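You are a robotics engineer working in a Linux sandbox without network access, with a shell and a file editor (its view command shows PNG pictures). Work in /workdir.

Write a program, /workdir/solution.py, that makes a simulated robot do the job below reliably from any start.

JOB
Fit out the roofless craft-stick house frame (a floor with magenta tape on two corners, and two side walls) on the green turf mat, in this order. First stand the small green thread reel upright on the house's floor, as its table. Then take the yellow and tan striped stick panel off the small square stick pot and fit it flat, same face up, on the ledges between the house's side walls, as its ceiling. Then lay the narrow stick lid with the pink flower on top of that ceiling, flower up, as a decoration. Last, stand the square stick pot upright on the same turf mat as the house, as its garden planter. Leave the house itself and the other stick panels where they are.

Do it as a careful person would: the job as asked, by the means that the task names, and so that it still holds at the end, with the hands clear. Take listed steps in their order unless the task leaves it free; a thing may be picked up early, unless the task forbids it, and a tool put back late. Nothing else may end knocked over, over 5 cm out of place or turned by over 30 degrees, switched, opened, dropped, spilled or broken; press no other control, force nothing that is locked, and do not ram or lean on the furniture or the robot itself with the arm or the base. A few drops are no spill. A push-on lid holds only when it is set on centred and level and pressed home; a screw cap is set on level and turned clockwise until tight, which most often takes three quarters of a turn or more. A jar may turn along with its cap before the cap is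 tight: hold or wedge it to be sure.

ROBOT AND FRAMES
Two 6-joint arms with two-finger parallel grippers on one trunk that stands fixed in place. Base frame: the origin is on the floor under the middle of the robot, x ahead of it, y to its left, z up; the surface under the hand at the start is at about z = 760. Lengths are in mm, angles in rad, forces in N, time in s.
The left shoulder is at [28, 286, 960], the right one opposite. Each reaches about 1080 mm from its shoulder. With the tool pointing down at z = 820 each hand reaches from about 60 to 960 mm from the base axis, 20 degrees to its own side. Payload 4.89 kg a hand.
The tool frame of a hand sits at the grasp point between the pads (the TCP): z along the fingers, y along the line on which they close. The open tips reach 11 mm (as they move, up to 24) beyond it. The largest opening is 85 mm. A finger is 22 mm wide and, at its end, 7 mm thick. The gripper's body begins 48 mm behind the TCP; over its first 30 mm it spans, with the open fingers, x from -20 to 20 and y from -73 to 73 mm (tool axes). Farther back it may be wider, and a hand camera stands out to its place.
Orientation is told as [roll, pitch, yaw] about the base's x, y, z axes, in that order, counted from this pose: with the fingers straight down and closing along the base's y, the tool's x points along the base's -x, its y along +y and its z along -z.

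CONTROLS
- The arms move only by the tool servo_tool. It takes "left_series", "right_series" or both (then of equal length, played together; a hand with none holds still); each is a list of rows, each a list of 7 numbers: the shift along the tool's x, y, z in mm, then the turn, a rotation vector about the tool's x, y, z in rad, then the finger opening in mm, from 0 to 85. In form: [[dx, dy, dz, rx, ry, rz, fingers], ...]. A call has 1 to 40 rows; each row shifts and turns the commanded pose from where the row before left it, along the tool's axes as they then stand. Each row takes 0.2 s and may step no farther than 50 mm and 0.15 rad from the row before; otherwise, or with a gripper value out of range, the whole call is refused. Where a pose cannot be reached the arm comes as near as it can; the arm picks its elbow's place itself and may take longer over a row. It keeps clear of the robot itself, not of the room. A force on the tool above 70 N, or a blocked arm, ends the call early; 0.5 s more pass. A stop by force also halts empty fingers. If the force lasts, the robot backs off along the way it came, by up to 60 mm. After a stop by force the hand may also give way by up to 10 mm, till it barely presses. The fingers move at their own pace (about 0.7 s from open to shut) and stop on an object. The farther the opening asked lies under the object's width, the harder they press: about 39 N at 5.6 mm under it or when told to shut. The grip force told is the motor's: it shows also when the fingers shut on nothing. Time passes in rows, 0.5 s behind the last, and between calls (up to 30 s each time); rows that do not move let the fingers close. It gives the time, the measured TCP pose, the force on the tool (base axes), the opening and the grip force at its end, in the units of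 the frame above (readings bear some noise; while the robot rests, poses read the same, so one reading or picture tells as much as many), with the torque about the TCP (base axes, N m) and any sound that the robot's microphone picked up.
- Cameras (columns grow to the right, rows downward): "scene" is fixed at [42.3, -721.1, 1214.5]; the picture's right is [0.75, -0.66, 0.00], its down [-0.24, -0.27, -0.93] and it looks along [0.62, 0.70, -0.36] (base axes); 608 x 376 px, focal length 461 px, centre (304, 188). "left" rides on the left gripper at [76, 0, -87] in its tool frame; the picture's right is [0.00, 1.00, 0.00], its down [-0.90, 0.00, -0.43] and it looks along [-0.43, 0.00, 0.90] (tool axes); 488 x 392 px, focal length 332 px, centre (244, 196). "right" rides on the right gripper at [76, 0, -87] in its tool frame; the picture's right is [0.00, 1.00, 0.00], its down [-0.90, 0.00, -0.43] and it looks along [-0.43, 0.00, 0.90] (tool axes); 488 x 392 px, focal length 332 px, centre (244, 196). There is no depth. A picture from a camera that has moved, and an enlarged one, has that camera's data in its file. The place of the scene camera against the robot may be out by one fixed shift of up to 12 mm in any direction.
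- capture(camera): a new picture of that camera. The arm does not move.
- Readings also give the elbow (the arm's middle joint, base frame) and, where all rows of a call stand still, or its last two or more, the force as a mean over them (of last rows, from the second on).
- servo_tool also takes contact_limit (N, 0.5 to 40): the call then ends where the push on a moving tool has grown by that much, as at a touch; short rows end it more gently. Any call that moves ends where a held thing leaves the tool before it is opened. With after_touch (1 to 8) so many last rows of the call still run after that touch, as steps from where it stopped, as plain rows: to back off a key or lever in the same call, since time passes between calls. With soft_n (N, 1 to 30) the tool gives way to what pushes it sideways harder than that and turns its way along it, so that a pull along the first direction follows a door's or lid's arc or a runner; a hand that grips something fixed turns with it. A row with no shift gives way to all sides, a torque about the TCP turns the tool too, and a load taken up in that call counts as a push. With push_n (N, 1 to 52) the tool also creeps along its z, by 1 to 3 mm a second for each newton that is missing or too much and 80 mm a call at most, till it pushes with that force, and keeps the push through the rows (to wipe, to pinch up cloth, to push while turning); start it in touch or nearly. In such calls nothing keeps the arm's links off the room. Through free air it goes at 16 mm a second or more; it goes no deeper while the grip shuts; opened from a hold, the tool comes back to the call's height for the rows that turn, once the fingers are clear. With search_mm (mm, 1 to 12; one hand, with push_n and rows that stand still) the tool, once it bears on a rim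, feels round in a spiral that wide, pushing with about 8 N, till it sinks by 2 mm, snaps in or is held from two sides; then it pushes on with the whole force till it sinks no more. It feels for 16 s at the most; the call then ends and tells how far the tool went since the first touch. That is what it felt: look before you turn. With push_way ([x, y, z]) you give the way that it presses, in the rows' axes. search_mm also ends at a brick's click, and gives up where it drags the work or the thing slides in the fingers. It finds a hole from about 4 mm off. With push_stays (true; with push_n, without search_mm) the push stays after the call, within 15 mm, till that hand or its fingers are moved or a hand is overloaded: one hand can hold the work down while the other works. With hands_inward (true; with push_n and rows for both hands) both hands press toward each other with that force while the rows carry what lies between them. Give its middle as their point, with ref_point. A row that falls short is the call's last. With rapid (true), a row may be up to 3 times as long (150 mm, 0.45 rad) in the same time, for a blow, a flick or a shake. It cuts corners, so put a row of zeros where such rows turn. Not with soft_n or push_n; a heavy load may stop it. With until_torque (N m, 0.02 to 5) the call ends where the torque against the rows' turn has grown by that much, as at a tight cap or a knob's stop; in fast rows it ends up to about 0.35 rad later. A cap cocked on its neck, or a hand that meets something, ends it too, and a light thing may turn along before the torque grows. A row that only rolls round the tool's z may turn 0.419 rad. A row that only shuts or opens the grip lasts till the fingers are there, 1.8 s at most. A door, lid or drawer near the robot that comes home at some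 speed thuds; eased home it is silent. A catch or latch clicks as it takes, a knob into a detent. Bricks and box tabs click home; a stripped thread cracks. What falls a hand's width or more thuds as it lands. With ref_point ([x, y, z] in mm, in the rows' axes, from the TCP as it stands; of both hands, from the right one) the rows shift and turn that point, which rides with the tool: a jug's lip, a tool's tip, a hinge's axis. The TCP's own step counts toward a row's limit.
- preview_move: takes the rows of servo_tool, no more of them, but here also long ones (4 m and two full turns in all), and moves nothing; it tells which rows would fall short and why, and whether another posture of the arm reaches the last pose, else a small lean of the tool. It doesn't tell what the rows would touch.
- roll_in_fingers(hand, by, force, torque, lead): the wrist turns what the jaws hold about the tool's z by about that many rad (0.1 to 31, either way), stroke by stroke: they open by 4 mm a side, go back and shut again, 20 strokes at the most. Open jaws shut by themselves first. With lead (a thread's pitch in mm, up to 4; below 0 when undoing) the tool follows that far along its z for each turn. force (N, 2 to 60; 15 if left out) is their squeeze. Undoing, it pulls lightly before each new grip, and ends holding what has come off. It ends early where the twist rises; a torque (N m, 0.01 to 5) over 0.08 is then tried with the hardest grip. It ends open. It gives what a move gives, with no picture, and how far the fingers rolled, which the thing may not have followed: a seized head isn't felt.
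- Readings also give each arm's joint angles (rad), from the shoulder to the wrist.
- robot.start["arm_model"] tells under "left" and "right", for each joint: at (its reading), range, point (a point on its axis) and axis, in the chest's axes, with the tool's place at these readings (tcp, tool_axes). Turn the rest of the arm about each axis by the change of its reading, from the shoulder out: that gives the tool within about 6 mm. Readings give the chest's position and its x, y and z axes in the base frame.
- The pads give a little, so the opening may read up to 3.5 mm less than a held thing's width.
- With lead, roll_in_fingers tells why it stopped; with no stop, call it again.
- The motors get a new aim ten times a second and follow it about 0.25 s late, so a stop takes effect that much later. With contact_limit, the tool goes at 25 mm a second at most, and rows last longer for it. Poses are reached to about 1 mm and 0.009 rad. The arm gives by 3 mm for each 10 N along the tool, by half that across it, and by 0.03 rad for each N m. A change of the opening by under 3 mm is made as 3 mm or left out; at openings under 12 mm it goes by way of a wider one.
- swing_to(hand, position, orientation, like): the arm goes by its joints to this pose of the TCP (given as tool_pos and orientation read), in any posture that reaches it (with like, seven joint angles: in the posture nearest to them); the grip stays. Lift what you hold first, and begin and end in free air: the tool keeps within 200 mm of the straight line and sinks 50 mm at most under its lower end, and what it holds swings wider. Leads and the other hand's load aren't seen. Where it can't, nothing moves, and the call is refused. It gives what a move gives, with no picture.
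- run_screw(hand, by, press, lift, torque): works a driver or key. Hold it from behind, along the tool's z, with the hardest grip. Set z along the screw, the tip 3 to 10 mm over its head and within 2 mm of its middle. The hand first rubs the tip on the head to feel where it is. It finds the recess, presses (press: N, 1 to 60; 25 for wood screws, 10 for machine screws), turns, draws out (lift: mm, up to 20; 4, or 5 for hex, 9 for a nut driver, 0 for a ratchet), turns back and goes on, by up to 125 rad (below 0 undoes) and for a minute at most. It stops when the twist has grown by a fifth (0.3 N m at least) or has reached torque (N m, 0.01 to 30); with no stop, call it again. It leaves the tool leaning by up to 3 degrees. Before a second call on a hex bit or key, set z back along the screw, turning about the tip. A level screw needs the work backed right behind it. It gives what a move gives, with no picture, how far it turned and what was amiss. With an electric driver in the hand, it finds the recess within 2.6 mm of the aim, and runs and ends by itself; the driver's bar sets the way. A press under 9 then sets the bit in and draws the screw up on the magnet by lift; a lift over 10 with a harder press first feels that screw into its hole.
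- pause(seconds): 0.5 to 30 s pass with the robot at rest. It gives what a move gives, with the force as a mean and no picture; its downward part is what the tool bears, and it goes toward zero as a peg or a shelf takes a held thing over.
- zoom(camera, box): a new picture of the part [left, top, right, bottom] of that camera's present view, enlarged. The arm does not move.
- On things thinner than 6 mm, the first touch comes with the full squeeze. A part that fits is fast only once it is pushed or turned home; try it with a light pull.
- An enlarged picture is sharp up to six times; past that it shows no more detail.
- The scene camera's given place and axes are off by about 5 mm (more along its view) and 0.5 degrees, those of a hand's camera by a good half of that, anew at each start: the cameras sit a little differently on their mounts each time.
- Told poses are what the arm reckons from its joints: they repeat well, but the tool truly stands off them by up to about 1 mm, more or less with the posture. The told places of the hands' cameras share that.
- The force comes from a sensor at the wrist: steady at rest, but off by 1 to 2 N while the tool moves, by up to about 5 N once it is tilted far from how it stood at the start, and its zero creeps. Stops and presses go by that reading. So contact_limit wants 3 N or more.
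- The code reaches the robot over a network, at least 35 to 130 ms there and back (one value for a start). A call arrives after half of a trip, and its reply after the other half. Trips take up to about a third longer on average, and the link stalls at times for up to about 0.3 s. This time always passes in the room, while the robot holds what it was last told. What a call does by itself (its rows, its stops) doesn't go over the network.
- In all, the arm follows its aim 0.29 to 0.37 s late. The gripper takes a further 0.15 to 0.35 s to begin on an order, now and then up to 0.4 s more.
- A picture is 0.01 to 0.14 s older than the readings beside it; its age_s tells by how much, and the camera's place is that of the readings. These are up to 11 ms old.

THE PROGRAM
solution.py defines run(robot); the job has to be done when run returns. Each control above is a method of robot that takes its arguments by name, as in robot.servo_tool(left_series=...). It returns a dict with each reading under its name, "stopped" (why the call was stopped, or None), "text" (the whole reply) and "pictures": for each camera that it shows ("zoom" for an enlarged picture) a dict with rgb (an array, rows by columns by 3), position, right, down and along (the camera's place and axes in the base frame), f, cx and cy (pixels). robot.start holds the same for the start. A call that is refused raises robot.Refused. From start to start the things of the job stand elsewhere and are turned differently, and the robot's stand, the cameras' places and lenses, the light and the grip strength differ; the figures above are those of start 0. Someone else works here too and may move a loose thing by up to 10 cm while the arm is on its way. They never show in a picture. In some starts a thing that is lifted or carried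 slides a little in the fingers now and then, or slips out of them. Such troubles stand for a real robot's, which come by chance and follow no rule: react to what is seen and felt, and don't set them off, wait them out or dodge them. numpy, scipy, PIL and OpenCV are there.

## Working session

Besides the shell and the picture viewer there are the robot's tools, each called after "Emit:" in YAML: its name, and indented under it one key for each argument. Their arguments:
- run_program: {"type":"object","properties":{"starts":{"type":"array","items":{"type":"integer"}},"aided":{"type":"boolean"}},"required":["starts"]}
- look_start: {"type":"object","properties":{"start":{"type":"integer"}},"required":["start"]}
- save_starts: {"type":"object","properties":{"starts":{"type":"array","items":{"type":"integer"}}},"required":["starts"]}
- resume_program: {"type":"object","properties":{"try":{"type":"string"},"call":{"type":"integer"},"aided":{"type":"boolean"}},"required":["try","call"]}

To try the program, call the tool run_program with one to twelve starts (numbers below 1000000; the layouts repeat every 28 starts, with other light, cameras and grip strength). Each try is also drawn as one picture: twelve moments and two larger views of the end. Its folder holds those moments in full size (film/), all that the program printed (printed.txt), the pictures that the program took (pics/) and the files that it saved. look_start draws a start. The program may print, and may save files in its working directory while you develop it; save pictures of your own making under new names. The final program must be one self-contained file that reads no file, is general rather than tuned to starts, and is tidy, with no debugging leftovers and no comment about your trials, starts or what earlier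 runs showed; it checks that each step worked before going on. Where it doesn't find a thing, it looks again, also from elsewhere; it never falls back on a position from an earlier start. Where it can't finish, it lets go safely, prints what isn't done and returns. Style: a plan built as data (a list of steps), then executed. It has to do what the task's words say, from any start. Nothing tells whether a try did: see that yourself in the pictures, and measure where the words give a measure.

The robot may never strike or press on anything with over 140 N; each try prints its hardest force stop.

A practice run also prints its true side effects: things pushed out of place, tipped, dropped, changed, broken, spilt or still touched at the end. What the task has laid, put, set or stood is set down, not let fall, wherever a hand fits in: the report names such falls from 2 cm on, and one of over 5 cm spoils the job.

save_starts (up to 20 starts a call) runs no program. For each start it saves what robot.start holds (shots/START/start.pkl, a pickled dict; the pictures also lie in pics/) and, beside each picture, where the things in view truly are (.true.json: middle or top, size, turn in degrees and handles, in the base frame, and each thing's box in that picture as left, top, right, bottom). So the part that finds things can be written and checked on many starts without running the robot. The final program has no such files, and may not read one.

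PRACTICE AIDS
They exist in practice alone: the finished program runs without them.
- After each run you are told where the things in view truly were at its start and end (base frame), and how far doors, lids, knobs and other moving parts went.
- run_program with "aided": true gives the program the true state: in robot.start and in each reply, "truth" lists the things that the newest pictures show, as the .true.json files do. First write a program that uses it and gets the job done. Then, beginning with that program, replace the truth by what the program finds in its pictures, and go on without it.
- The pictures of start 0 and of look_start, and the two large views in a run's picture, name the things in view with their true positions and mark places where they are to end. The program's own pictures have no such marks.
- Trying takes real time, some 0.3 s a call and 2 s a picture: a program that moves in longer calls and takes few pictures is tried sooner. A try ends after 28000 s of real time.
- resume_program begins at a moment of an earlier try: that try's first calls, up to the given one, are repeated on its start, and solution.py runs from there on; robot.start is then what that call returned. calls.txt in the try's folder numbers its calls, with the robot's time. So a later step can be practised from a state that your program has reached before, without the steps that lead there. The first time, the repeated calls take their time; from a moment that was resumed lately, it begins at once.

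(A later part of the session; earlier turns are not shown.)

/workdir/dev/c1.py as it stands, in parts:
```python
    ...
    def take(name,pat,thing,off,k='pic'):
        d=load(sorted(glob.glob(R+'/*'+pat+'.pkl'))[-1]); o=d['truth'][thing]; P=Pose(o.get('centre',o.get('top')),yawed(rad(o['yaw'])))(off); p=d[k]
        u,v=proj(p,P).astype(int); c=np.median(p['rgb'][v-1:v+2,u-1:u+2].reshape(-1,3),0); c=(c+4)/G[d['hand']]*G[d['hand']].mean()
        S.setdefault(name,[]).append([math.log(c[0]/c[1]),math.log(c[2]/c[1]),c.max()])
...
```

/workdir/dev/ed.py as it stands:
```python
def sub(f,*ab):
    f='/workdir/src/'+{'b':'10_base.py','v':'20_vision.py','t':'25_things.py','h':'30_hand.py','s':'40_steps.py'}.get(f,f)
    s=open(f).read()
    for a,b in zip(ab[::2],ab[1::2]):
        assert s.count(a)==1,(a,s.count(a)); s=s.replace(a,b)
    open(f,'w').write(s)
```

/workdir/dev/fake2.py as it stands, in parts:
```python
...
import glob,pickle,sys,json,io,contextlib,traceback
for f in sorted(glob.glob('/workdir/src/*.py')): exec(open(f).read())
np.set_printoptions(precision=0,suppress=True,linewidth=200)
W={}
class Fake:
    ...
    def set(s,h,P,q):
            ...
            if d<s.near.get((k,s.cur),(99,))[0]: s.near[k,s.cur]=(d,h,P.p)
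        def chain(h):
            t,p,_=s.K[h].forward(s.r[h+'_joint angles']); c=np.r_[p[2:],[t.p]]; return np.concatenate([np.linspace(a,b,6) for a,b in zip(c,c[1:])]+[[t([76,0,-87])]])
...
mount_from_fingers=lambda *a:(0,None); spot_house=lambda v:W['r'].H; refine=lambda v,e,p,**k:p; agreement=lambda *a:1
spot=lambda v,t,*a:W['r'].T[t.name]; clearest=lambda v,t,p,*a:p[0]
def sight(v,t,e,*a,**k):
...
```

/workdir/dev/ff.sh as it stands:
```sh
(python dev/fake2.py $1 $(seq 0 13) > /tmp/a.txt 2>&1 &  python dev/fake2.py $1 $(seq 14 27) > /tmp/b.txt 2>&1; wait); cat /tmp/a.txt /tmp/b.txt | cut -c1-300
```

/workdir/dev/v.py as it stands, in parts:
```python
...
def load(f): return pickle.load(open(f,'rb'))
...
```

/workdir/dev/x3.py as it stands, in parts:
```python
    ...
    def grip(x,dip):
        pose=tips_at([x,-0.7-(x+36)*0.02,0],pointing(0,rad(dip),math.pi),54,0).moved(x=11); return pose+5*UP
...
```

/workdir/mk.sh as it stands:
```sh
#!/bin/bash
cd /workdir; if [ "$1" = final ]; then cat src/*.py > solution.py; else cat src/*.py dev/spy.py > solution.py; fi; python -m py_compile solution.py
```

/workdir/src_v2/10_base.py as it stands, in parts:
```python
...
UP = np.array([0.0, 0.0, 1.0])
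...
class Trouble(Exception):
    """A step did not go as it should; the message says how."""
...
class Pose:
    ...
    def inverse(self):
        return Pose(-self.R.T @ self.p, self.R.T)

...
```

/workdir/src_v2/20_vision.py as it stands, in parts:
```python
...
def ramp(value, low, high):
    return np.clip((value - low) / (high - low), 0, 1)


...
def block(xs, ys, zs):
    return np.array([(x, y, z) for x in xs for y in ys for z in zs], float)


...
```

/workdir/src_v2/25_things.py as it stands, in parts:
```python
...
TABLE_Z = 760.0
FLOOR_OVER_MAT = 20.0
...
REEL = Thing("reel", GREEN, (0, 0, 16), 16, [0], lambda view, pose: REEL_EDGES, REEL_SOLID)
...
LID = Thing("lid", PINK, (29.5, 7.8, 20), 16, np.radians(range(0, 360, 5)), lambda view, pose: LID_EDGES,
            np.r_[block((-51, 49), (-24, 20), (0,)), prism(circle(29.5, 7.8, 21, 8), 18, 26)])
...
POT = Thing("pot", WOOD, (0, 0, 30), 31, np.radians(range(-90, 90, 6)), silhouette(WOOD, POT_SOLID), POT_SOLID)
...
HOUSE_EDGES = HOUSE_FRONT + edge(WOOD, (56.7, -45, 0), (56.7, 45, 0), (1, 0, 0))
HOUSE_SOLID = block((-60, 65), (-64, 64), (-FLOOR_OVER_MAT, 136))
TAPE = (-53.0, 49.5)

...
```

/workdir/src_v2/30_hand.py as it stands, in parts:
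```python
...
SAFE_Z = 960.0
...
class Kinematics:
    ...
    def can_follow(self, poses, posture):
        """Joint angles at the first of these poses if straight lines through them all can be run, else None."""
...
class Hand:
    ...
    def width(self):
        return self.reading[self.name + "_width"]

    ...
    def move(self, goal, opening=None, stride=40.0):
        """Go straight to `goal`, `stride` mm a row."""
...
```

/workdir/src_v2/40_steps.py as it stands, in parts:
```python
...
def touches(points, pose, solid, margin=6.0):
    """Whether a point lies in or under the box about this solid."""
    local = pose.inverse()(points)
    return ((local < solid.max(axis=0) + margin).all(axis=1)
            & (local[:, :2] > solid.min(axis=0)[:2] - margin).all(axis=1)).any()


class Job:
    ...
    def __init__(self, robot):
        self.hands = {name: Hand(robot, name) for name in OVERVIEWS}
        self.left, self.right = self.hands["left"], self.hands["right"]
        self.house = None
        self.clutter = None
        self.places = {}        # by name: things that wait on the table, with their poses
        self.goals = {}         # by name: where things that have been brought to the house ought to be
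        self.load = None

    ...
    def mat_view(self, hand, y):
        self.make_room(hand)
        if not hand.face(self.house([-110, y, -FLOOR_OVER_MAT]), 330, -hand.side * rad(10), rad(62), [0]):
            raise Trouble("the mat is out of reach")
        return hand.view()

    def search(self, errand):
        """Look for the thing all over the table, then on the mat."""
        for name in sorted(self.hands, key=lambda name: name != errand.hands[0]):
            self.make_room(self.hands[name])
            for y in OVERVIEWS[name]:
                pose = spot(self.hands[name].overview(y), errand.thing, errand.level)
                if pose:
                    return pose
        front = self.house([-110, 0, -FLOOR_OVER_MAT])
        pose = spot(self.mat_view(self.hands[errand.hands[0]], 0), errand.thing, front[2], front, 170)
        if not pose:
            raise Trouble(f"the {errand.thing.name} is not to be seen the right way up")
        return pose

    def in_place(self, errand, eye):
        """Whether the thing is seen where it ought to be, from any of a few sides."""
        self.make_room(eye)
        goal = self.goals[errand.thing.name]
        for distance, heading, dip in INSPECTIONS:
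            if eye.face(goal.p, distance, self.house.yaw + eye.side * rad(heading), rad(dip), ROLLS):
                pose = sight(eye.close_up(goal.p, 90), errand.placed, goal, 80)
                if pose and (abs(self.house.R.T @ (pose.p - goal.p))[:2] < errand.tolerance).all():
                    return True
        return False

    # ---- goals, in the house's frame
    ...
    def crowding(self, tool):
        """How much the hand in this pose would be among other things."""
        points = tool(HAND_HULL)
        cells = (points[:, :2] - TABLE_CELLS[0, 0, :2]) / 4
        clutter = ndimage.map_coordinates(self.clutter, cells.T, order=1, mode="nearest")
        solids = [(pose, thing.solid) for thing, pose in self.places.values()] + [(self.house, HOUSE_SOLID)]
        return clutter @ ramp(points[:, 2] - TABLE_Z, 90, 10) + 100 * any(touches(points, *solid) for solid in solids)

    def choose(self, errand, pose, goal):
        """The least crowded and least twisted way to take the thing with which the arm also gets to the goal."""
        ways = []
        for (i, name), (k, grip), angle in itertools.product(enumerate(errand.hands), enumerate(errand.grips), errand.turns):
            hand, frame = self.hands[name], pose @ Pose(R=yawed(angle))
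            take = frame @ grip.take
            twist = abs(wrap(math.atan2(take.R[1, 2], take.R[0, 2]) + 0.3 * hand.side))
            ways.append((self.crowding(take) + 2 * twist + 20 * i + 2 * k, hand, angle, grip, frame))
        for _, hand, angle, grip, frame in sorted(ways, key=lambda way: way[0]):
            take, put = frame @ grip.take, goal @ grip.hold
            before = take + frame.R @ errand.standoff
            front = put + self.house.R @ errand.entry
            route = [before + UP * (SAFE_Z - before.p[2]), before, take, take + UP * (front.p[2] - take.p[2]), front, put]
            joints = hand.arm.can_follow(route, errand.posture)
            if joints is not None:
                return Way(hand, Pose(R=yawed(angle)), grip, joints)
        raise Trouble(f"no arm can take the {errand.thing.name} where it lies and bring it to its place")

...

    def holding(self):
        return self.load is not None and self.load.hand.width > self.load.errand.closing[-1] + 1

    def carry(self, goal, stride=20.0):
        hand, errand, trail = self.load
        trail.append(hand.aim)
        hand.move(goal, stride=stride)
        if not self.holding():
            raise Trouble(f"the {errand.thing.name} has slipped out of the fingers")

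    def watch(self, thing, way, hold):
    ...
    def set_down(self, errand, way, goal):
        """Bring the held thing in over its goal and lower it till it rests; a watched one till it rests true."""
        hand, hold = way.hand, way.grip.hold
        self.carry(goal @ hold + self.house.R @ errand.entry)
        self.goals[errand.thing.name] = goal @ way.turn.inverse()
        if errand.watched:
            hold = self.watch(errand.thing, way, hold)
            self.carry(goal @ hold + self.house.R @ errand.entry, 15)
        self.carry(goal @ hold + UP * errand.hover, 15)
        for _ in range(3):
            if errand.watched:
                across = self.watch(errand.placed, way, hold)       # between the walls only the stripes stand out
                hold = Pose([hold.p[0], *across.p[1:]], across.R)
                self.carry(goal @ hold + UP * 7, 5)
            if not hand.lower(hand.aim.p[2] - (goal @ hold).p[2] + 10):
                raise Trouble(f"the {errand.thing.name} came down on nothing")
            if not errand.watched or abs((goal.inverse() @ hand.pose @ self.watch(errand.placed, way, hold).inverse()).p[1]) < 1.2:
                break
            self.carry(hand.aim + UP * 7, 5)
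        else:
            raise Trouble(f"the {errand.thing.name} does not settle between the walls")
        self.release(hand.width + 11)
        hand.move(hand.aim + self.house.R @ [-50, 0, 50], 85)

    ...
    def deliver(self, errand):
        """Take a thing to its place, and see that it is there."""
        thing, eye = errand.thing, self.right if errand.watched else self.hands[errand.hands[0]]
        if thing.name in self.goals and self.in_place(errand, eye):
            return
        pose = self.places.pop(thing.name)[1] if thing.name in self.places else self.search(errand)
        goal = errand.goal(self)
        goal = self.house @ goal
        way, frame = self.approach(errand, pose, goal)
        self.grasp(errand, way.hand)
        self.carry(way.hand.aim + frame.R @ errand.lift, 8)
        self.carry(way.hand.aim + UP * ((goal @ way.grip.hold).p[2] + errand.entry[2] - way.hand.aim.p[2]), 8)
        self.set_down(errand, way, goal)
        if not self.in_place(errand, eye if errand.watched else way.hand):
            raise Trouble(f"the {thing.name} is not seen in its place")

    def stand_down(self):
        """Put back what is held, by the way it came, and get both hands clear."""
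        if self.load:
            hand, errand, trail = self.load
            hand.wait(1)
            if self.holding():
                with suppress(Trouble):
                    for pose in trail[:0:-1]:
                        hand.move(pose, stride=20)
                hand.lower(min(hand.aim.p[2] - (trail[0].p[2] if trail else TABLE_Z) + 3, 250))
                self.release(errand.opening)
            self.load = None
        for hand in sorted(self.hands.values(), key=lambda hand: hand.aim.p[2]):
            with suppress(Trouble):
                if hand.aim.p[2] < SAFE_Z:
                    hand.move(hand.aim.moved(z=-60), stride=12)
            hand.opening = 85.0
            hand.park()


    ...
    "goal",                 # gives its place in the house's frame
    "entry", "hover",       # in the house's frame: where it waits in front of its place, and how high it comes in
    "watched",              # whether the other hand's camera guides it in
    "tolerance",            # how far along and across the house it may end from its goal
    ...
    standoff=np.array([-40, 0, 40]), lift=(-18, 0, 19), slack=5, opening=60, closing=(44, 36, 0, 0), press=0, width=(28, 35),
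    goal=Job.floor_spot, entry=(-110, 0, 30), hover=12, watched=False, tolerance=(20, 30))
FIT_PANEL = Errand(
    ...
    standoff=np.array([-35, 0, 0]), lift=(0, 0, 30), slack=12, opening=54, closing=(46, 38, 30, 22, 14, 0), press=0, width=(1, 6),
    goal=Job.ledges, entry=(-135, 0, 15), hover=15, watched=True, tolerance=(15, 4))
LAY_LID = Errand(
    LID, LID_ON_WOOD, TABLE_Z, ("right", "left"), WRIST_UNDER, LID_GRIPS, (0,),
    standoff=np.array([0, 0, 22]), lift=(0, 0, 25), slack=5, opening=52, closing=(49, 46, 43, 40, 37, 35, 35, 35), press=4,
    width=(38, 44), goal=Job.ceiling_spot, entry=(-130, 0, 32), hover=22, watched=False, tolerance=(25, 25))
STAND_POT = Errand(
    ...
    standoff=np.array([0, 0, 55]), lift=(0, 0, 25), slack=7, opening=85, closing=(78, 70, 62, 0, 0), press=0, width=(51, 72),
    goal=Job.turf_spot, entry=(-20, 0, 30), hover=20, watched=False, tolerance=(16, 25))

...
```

```bash
cd /workdir && grep -h "choose" runs/0{16,20}_start*/log.txt | sed 's/.*house err//' | awk '{print $0}' | sort -u | tr -d '[]' | awk '{printf "%s ", $3}'; echo; python - <<'E'
exec(open('/workdir/dev/ed.py').read())
sub('t','''HOUSE_SOLID = block((-60, 65), (-64, 64), (-FLOOR_OVER_MAT, 136))
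''','''HOUSE_SOLIDS = [block((-60, 65), ys, (0, top)) for ys, top in (((-56, 56), 0), ((-64, -56), 136), ((56, 64), 136))]
''')
sub('s','''        self.places = {}        # by name: things that wait on the table, with their poses
''','''        self.places = {}        # by name: things that are at rest, with their poses
''',
'''        """Look for the thing all over the table, then on the mat."""''','''        """Look for the thing all over the table, then on the mat and on the house's floor."""''',
'''        front = self.house([-110, 0, -FLOOR_OVER_MAT])
        pose = spot(self.mat_view(self.hands[errand.hands[0]], 0), errand.thing, front[2], front, 170)
        if not pose:
''','''        view = self.mat_view(self.hands[errand.hands[0]], 0)
        mat, floor = self.house([-130, 0, 2 - FLOOR_OVER_MAT]), self.house([-10, 0, 2])
        pose = spot(view, errand.thing, floor[2], floor, 55) or spot(view, errand.thing, mat[2], mat, 170)
        if not pose:
''',
'''        solids = [(pose, thing.solid) for thing, pose in self.places.values()] + [(self.house, HOUSE_SOLID)]
        return clutter @ ramp(points[:, 2] - TABLE_Z, 90, 10) + 100 * any(touches(points, *solid) for solid in solids)
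''','''        solids = [(pose, thing.solid) for thing, pose in self.places.values()]
        solids += [(self.house, solid) for solid in HOUSE_SOLIDS]
        return clutter @ ramp(points[:, 2] - TABLE_Z, 90, 10) + 100 * sum(touches(points, *solid) for solid in solids)

    def route(self, errand, lifted, put):
        """The tool's poses up to the front of the goal: step by step, so that the thing is never far above a surface."""
        stops = [put + self.house.R @ stop for stop in errand.stops]
        stops = [stop for stop in stops[:-1] if stop.p[2] > lifted.p[2] + 10] + stops[-1:]
        return [lifted, lifted + UP * (stops[0].p[2] - lifted.p[2]), *stops]
''',
'''            front = put + self.house.R @ errand.entry
            route = [before + UP * (SAFE_Z - before.p[2]), before, take, take + UP * (front.p[2] - take.p[2]), front, put]
            joints = hand.arm.can_follow(route, errand.posture)
''','''            route = self.route(errand, take + frame.R @ errand.lift, put)
            joints = hand.arm.can_follow([before + UP * (SAFE_Z - before.p[2]), before, take, *route, put], errand.posture)
''',
'''    def holding(self):
        return self.load is not None and self.load.hand.width > self.load.errand.closing[-1] + 1

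    def carry(self, goal, stride=20.0):
        hand, errand, trail = self.load
        trail.append(hand.aim)
        hand.move(goal, stride=stride)
        if not self.holding():
            raise Trouble(f"the {errand.thing.name} has slipped out of the fingers")
''','''    def carry(self, goal, stride=20.0):
        hand, errand, trail = self.load
        trail.append(hand.aim)
        hand.move(goal, stride=8 if goal.p[2] > hand.aim.p[2] + 5 else stride)
        if hand.width < 0.8 * errand.width[0]:
            raise Trouble(f"the {errand.thing.name} has slipped in the fingers")
''',
'''        self.carry(goal @ hold + self.house.R @ errand.entry)
        self.goals''','''        self.goals''',
'''            self.carry(goal @ hold + self.house.R @ errand.entry, 15)
''','''            self.carry(goal @ hold + self.house.R @ errand.stops[-1], 15)
''',
'''        if thing.name in self.goals and self.in_place(errand, eye):
            return
''','''        if thing.name in self.goals and self.in_place(errand, eye):
            return
''',
'''                if pose and (abs(self.house.R.T @ (pose.p - goal.p))[:2] < errand.tolerance).all():
                    return True
''','''                if pose and (abs(self.house.R.T @ (pose.p - goal.p))[:2] < errand.tolerance).all():
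                    self.places[errand.thing.name] = errand.thing, pose
                    return True
''',
'''        self.carry(way.hand.aim + frame.R @ errand.lift, 8)
        self.carry(way.hand.aim + UP * ((goal @ way.grip.hold).p[2] + errand.entry[2] - way.hand.aim.p[2]), 8)
''','''        for pose in self.route(errand, way.hand.aim + frame.R @ errand.lift, goal @ way.grip.hold):
            self.carry(pose)
''',
'''            if self.holding():
''','''            if hand.width > 0.8:
''',
'''    "entry", "hover",       # in the house's frame: where it waits in front of its place, and how high it comes in
''','''    "stops", "hover",       # from its place, along the house's axes: where it passes on the way, and how high it comes in
''',
'entry=(-110, 0, 30), hover=12','stops=[(-250, 0, -32), (-220, 0, 26)], hover=14',
'entry=(-135, 0, 15)','stops=[(-135, 0, 15)]',
'closing=(49, 46, 43, 40, 37, 35, 35, 35)','closing=(49, 46, 43, 40, 37, 0, 0, 0)',
'entry=(-130, 0, 32), hover=22, watched=False, tolerance=(25, 25)','stops=[(-250, 0, -107), (-250, 0, -68), (-130, 0, -68), (-130, 0, 30)], hover=22, watched=False, tolerance=(42, 40)',
'entry=(-20, 0, 30)','stops=[(-20, 0, 30)]',
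)
sub('/workdir/dev/fake2.py'.replace('/workdir/src/','') if 0 else '../dev/fake2.py',"spot=lambda v,t,*a:W['r'].T[t.name]","spot=lambda v,t,*a:W['r'].T[t.name]")
E
./mk.sh && time bash dev/ff.sh 0
```

```text
1.3 -0.7 -0.3 1.6 0.2 1. 1. 1.6 2.6 1.7 1.7 3.9 -0.7 2.6 1.7 3.6 3.9 -0.3 3.6 1. 1.7 2.6 0.9 1. 0.2 1.6 1.8 1.6 2.6 0.9 1.3 1.8 
0 571 re:l-20 pa:l0 li:r125/0 po:l7 
1 578 re:l-20 pa:l0 li:r21/0 po:l7 
2 609 re:l-20 pa:l0 li:r-166/2 po:l7 
3 562 re:l-50 pa:l0 li:r-136/0 po:l7 
4 567 re:l-40 pa:l0 li:r156/0 po:l7 
5 612 re:l-20 pa:l0 li:r86/2 po:l7 
6 562 re:l-60 pa:l0 li:r-50/0 po:l7 
7 591 re:l0 pa:l0 li:r22/0 po:l7 
8 579 re:l-20 pa:l0 li:r31/0 po:l7 
9 571 re:l-40 pa:l0 li:r137/0 po:l7 
10 607 re:l-20 pa:l0 li:r-119/2 po:l7 
11 606 re:l-20 pa:l0 li:r165/2 po:l7 
12 606 re:r30 pa:l0 li:r42/1 po:l7  | cap/reel 6 [ 650. -192.  783.]
13 587 re:l-20 pa:l0 li:r38/0 po:l7 
14 571 re:l-10 pa:l0 li:r-168/0 po:l7 
15 560 re:l-20 pa:l0 li:r-78/0 po:l7 
16 578 re:l-20 pa:l0 li:r81/0 po:l7 
17 569 re:l-20 pa:l0 li:r-49/5 po:l7 
18 564 re:l-20 pa:l0 li:r-99/0 po:l7 
19 569 re:l-20 pa:l0 li:r-47/0 po:l7 
20 569 re:l-20 pa:l0 li:r118/0 po:l7 
21 559 re:l0 pa:l0 li:r-54/0 po:l7 
22 572 re:l-20 pa:l0 li:r91/0 po:l7 
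23 590 re:r0 pa:l0 li:r129/1 po:l7 
24 574 re:l-70 pa:l0 li:r174/0 po:l7 
25 577 re:l-20 pa:l0 li:r57/0 po:l7 
26 568 re:l-20 pa:l0 li:r-128/0 po:l7 
27 571 re:l-30 pa:l0 li:r138/0 po:l7 
real	0m33.449s
user	1m4.146s
sys	0m0.294s
```

```bash
cd /workdir && python - <<'E'
exec(open('/workdir/dev/ed.py').read())
sub('s','self.house([-130, 0, 2 - FLOOR_OVER_MAT]), self.house([-10, 0, 2])','self.house([-130, 0, -FLOOR_OVER_MAT]), self.house([-10, 0, 0])')
sub('../dev/fake2.py',"""        def chain(h):""","""        if s.held and s.held[0]==h and s.cur!='panel':
            th={t.name:t for t in(REEL,LID,POT)}[s.cur]; c=s.T[s.cur](th.solid); lp=np.r_[c,((c[:,None]+c[None])/2).reshape(-1,3)]
            if c[:,2].min()>772:
              for k,(F,lo,hi) in B.items():
                if (k,s.cur) in(('floor','reel'),('panel','lid'),('table','reel'),('table','lid'),('table','pot')) or (k=='mat' and s.cur=='pot' and s.H.inverse()(c)[:,0].min()>-160): continue
                l=F.inverse()(lp); d=np.maximum(l-hi,lo-l); d=np.where((d>0).any(1),np.linalg.norm(np.maximum(d,0),axis=1),d.max(1)).min()
                if d<s.near.get(('L'+k,s.cur),(99,))[0]: s.near['L'+k,s.cur]=(d,h,P.p)
        def chain(h):""")
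E
for s in 0 1 2 3; do bash dev/ff.sh $s | grep -E "\||\[|swing|tight|Trace|Error"; echo; done
```

```text
12 606 re:r30 pa:l0 li:r42/1 po:l7  | cap/reel 6 [ 650. -192.  783.]

0 607 re:l-20 re:l-10 pa:l0 li:r125/0 li:r125/0 po:l7 po:l7  | cap/reel 6 [ 534. -190.  783.]
1 629 re:l-20 re:l0 pa:l0 li:r21/0 li:r21/0 po:l7 po:l-90  | LwallL/pot 5 [782. 111. 896.]
2 659 re:l-20 re:l-20 pa:l0 li:r-166/2 li:r-166/2 po:l7 po:l90  | LwallL/pot 6 [832. 111. 896.]
3 615 re:l-50 re:l-50 pa:l0 li:r-136/0 li:r-136/0 po:l7 po:l-90  | cap/reel 5 [643. -26. 791.] | LwallL/pot 5 [782. 111. 896.]
4 618 re:l-40 re:l-40 pa:l0 li:r156/0 li:r156/0 po:l7 po:l90  | LwallL/pot 6 [732. 161. 896.]
6 637 re:l-60 re:l-90 pa:l0 li:r-50/0 li:r-50/0 po:l7 po:l-173  | basket/pot 2 [606. 209. 810.] | mat/pot -0 [606. 209. 799.]
8 629 re:l-20 re:l-20 pa:l0 li:r31/0 li:r31/0 po:l7 po:l-90  | LwallL/pot 6 [732. 111. 896.]
9 631 re:l-40 re:l10 swing left [ 432.  266. 1020.]->[ 386. -110.  960.] pa:l0 li:r137/0 li:r137/0 po:l7 po:l-90  | LwallL/pot 6 [782. 111. 896.]
11 655 re:l-20 re:l-40 pa:l0 li:r165/2 li:r165/2 po:l7 po:l90  | LwallL/pot 5 [832. 111. 896.]
12 679 re:r30 re:r-20 pa:l0 li:r42/1 li:r42/1 po:l7 po:l-173  | mat/pot 4 [720. 172. 799.] | basket/pot -11 [720. 172. 799.]
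15 638 re:l-20 re:l0 pa:l0 li:r-78/0 li:r-78/0 po:l7 po:l-173  | mat/pot -0 [612. 184. 799.]
16 631 re:l-20 re:l-20 pa:l0 li:r81/0 li:r81/0 po:l7 po:l-90  | LwallL/pot 6 [782. 111. 896.]
17 623 re:l-20 re:l-20 pa:l0 li:r-49/5 li:r-49/5 po:l7 po:l90  | LwallL/pot 5 [832. 161. 896.]
18 613 re:l-20 re:l-20 pa:l0 li:r-99/0 li:r-99/0 po:l7 po:l90  | LwallL/pot 6 [782.  61. 896.]
19 625 re:l-20 re:l-60 pa:l0 li:r-47/0 li:r-47/0 po:l7 po:l90  | LwallL/pot 6 [782. 111. 896.]
22 624 re:l-20 re:l-20 pa:l0 li:r91/0 li:r91/0 po:l7 po:l90  | LwallL/pot 6 [782. 111. 896.]
23 663 re:r0 re:r10 pa:l0 li:r129/1 li:r129/1 po:l7 po:l-173  | mat/pot -0 [718. 145. 799.] | basket/pot -0 [718. 145. 810.]
24 631 re:l-70 re:l-20 pa:l0 li:r174/0 li:r174/0 po:l7 po:l90  | LwallL/pot 5 [782.  61. 896.]
25 623 re:l-20 re:l-20 pa:l0 li:r57/0 li:r57/0 po:l7 po:l-90  | pen/pot 8 [619. 295. 799.] | LwallL/pot 5 [732. 161. 896.]
26 617 re:l-20 re:l-10 pa:l0 li:r-128/0 li:r-128/0 po:l7 po:l-90  | LwallL/pot 5 [782. 111. 896.]
27 628 re:l-30 re:l-70 pa:l0 li:r138/0 li:r138/0 po:l7 po:l-90  | LwallL/pot 6 [782. 111. 896.]

1 636 re:l-20 re:l20 pa:l0 li:r21/0 li:l21/0 po:l7 po:l90  | LwallL/pot 6 [782. 111. 896.]
2 665 re:l-20 re:l-30 pa:l0 li:r-166/2 li:r-166/2 po:l7 po:l-90  | LwallL/pot 5 [832. 111. 896.]
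3 619 re:l-50 re:l-30 pa:l0 li:r-136/0 li:r-136/0 po:l7 po:l-90  | LwallL/pot 6 [782. 111. 894.]
4 631 re:l-40 re:r10 swing right [ 500. -540. 1080.]->[319. 197. 960.] pa:l0 li:r156/0 li:r156/0 po:l7 po:l-90  | LwallL/pot 5 [732. 161. 896.]
6 611 re:l-60 re:l-50 pa:l0 li:r-50/0 li:r-50/0 po:l7 po:l90  | mat/pot -0 [622. 111. 821.] | LwallL/pot 6 [732. 111. 896.]
7 632 re:l0 re:l-40 swing left [ 358. -101.  960.]->[344.   3. 960.] pa:l0 li:r22/0 li:r22/0 po:l7 po:l7 
9 630 re:l-40 re:l10 swing left [ 432.  266. 1020.]->[ 357. -103.  960.] pa:l0 li:r137/0 li:r137/0 po:l7 po:l90  | LwallL/pot 6 [782. 111. 896.]
10 663 re:l-20 re:l-70 pa:l0 li:r-119/2 li:r-119/2 po:l7 po:l-90  | LwallL/pot 5 [832. 111. 896.]
11 679 re:l-20 re:l-20 pa:l0 li:r165/2 li:r165/2 po:l7 po:l-173  | mat/pot -0 [732. 201. 799.] | basket/pot -6 [732. 201. 799.]
12 668 re:r30 re:r-20 pa:l0 li:r42/1 li:r42/1 po:l7 po:l-90  | lid/reel 5 [ 600. -227.  791.] | LwallL/pot 5 [832.  61. 896.]
17 623 re:l-20 re:l10 pa:l0 li:r-49/5 li:r-49/5 po:l7 po:l90  | LwallL/pot 5 [832. 161. 896.]
18 631 re:l-20 re:l-30 pa:l0 li:r-99/0 li:r-99/0 po:l7 po:l-173  | mat/pot -0 [673. 103. 799.]
19 622 re:l-20 re:l-20 pa:l0 li:r-47/0 li:r-47/0 po:l7 po:l90  | LwallL/pot 6 [782. 111. 896.]
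20 643 re:l-20 re:l-30 pa:l0 li:r118/0 li:r118/0 po:l7 po:l-173  | mat/pot -0 [660. 164. 799.]
21 618 re:l0 re:l-20 pa:l0 li:r-54/0 li:r-54/0 po:l7 po:l-90  | LwallL/pot 5 [782. 111. 896.]
22 650 re:l-20 re:l-10 pa:l0 li:r91/0 li:r91/0 po:l7 po:l-173  | mat/pot -0 [660. 183. 799.]
23 639 re:r0 re:r-10 pa:l0 li:r129/1 li:r129/1 po:l7 po:l90  | LwallL/pot 6 [832.  61. 896.]
24 636 re:l-70 re:l-20 pa:l0 li:r174/0 li:r174/0 po:l7 po:l-90  | LwallL/pot 6 [782.  61. 896.]
25 626 re:l-20 re:l-30 pa:l0 li:r57/0 li:r57/0 po:l7 po:l90  | LwallL/pot 5 [732. 161. 896.]

2 663 re:l-20 re:l-20 pa:l0 li:r-166/2 li:r-166/2 po:l7 po:l-90  | pen/pot -3 [721. 257. 799.] | LwallL/pot 5 [832. 111. 896.]
4 620 re:l-40 re:l-60 pa:l0 li:r156/0 li:r156/0 po:l7 po:l-90  | LwallL/pot 6 [732. 161. 896.]
6 596 re:l-60 re:l-70 pa:l0 li:r-50/0 li:r-50/0 po:l7 po:l7  | pot/lid 6 [492.  96. 786.]
7 648 re:l0 re:l-10 pa:l0 li:r22/0 li:r22/0 po:l7 po:l-90  | LwallL/pot 5 [782. 111. 896.]
8 645 re:l-20 re:l0 pa:l0 li:r31/0 li:r31/0 po:l7 po:l-90  | LwallL/pot 5 [732. 111. 896.]
9 624 re:l-40 re:l-40 pa:l0 li:r137/0 li:r137/0 po:l7 po:l-90  | LwallL/pot 6 [782. 111. 896.]
11 657 re:l-20 re:l-20 pa:l0 li:r165/2 li:r165/2 po:l7 po:l-90  | pen/pot 1 [703. 261. 799.] | LwallL/pot 5 [832. 111. 896.]
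12 650 re:r30 re:r-10 pa:l0 li:r42/1 li:r42/1 po:l7 po:l7  | lid/reel 7 [ 596. -227.  783.]
13 636 re:l-20 re:l-20 pa:l0 li:r38/0 li:r38/0 po:l7 po:l90  | LwallL/pot 5 [782. 111. 896.]
14 648 re:l-10 re:l-40 pa:l0 li:r-168/0 li:r-168/0 po:l7 po:l-173  | mat/pot -0 [682. 186. 799.]
16 636 re:l-20 re:l0 pa:l0 li:r81/0 li:r81/0 po:l7 po:l-90  | LwallL/pot 6 [782. 111. 896.]
18 618 re:l-20 re:l-10 pa:l0 li:r-99/0 li:r-99/0 po:l7 po:l90  | LwallL/pot 6 [782.  61. 896.]
20 617 re:l-20 re:l-20 pa:l0 li:r118/0 li:r118/0 po:l7 po:l90  | LwallL/pot 5 [782. 111. 896.]
23 648 re:r0 re:r40 pa:l0 li:r129/1 li:r129/1 po:l7 po:l90  | LwallL/pot 5 [832.  61. 896.]
25 632 re:l-20 re:l-60 swing left [364. 138. 960.]->[320. 157. 960.] pa:l0 li:r57/0 li:r57/0 po:l7 po:l-90  | LwallL/pot 5 [732. 161. 896.]
27 628 re:l-30 re:l10 swing left [ 442.  296. 1020.]->[363. -44. 960.] pa:l0 li:r138/0 li:r138/0 po:l7 po:l90  | LwallL/pot 5 [782. 111. 896.]
```

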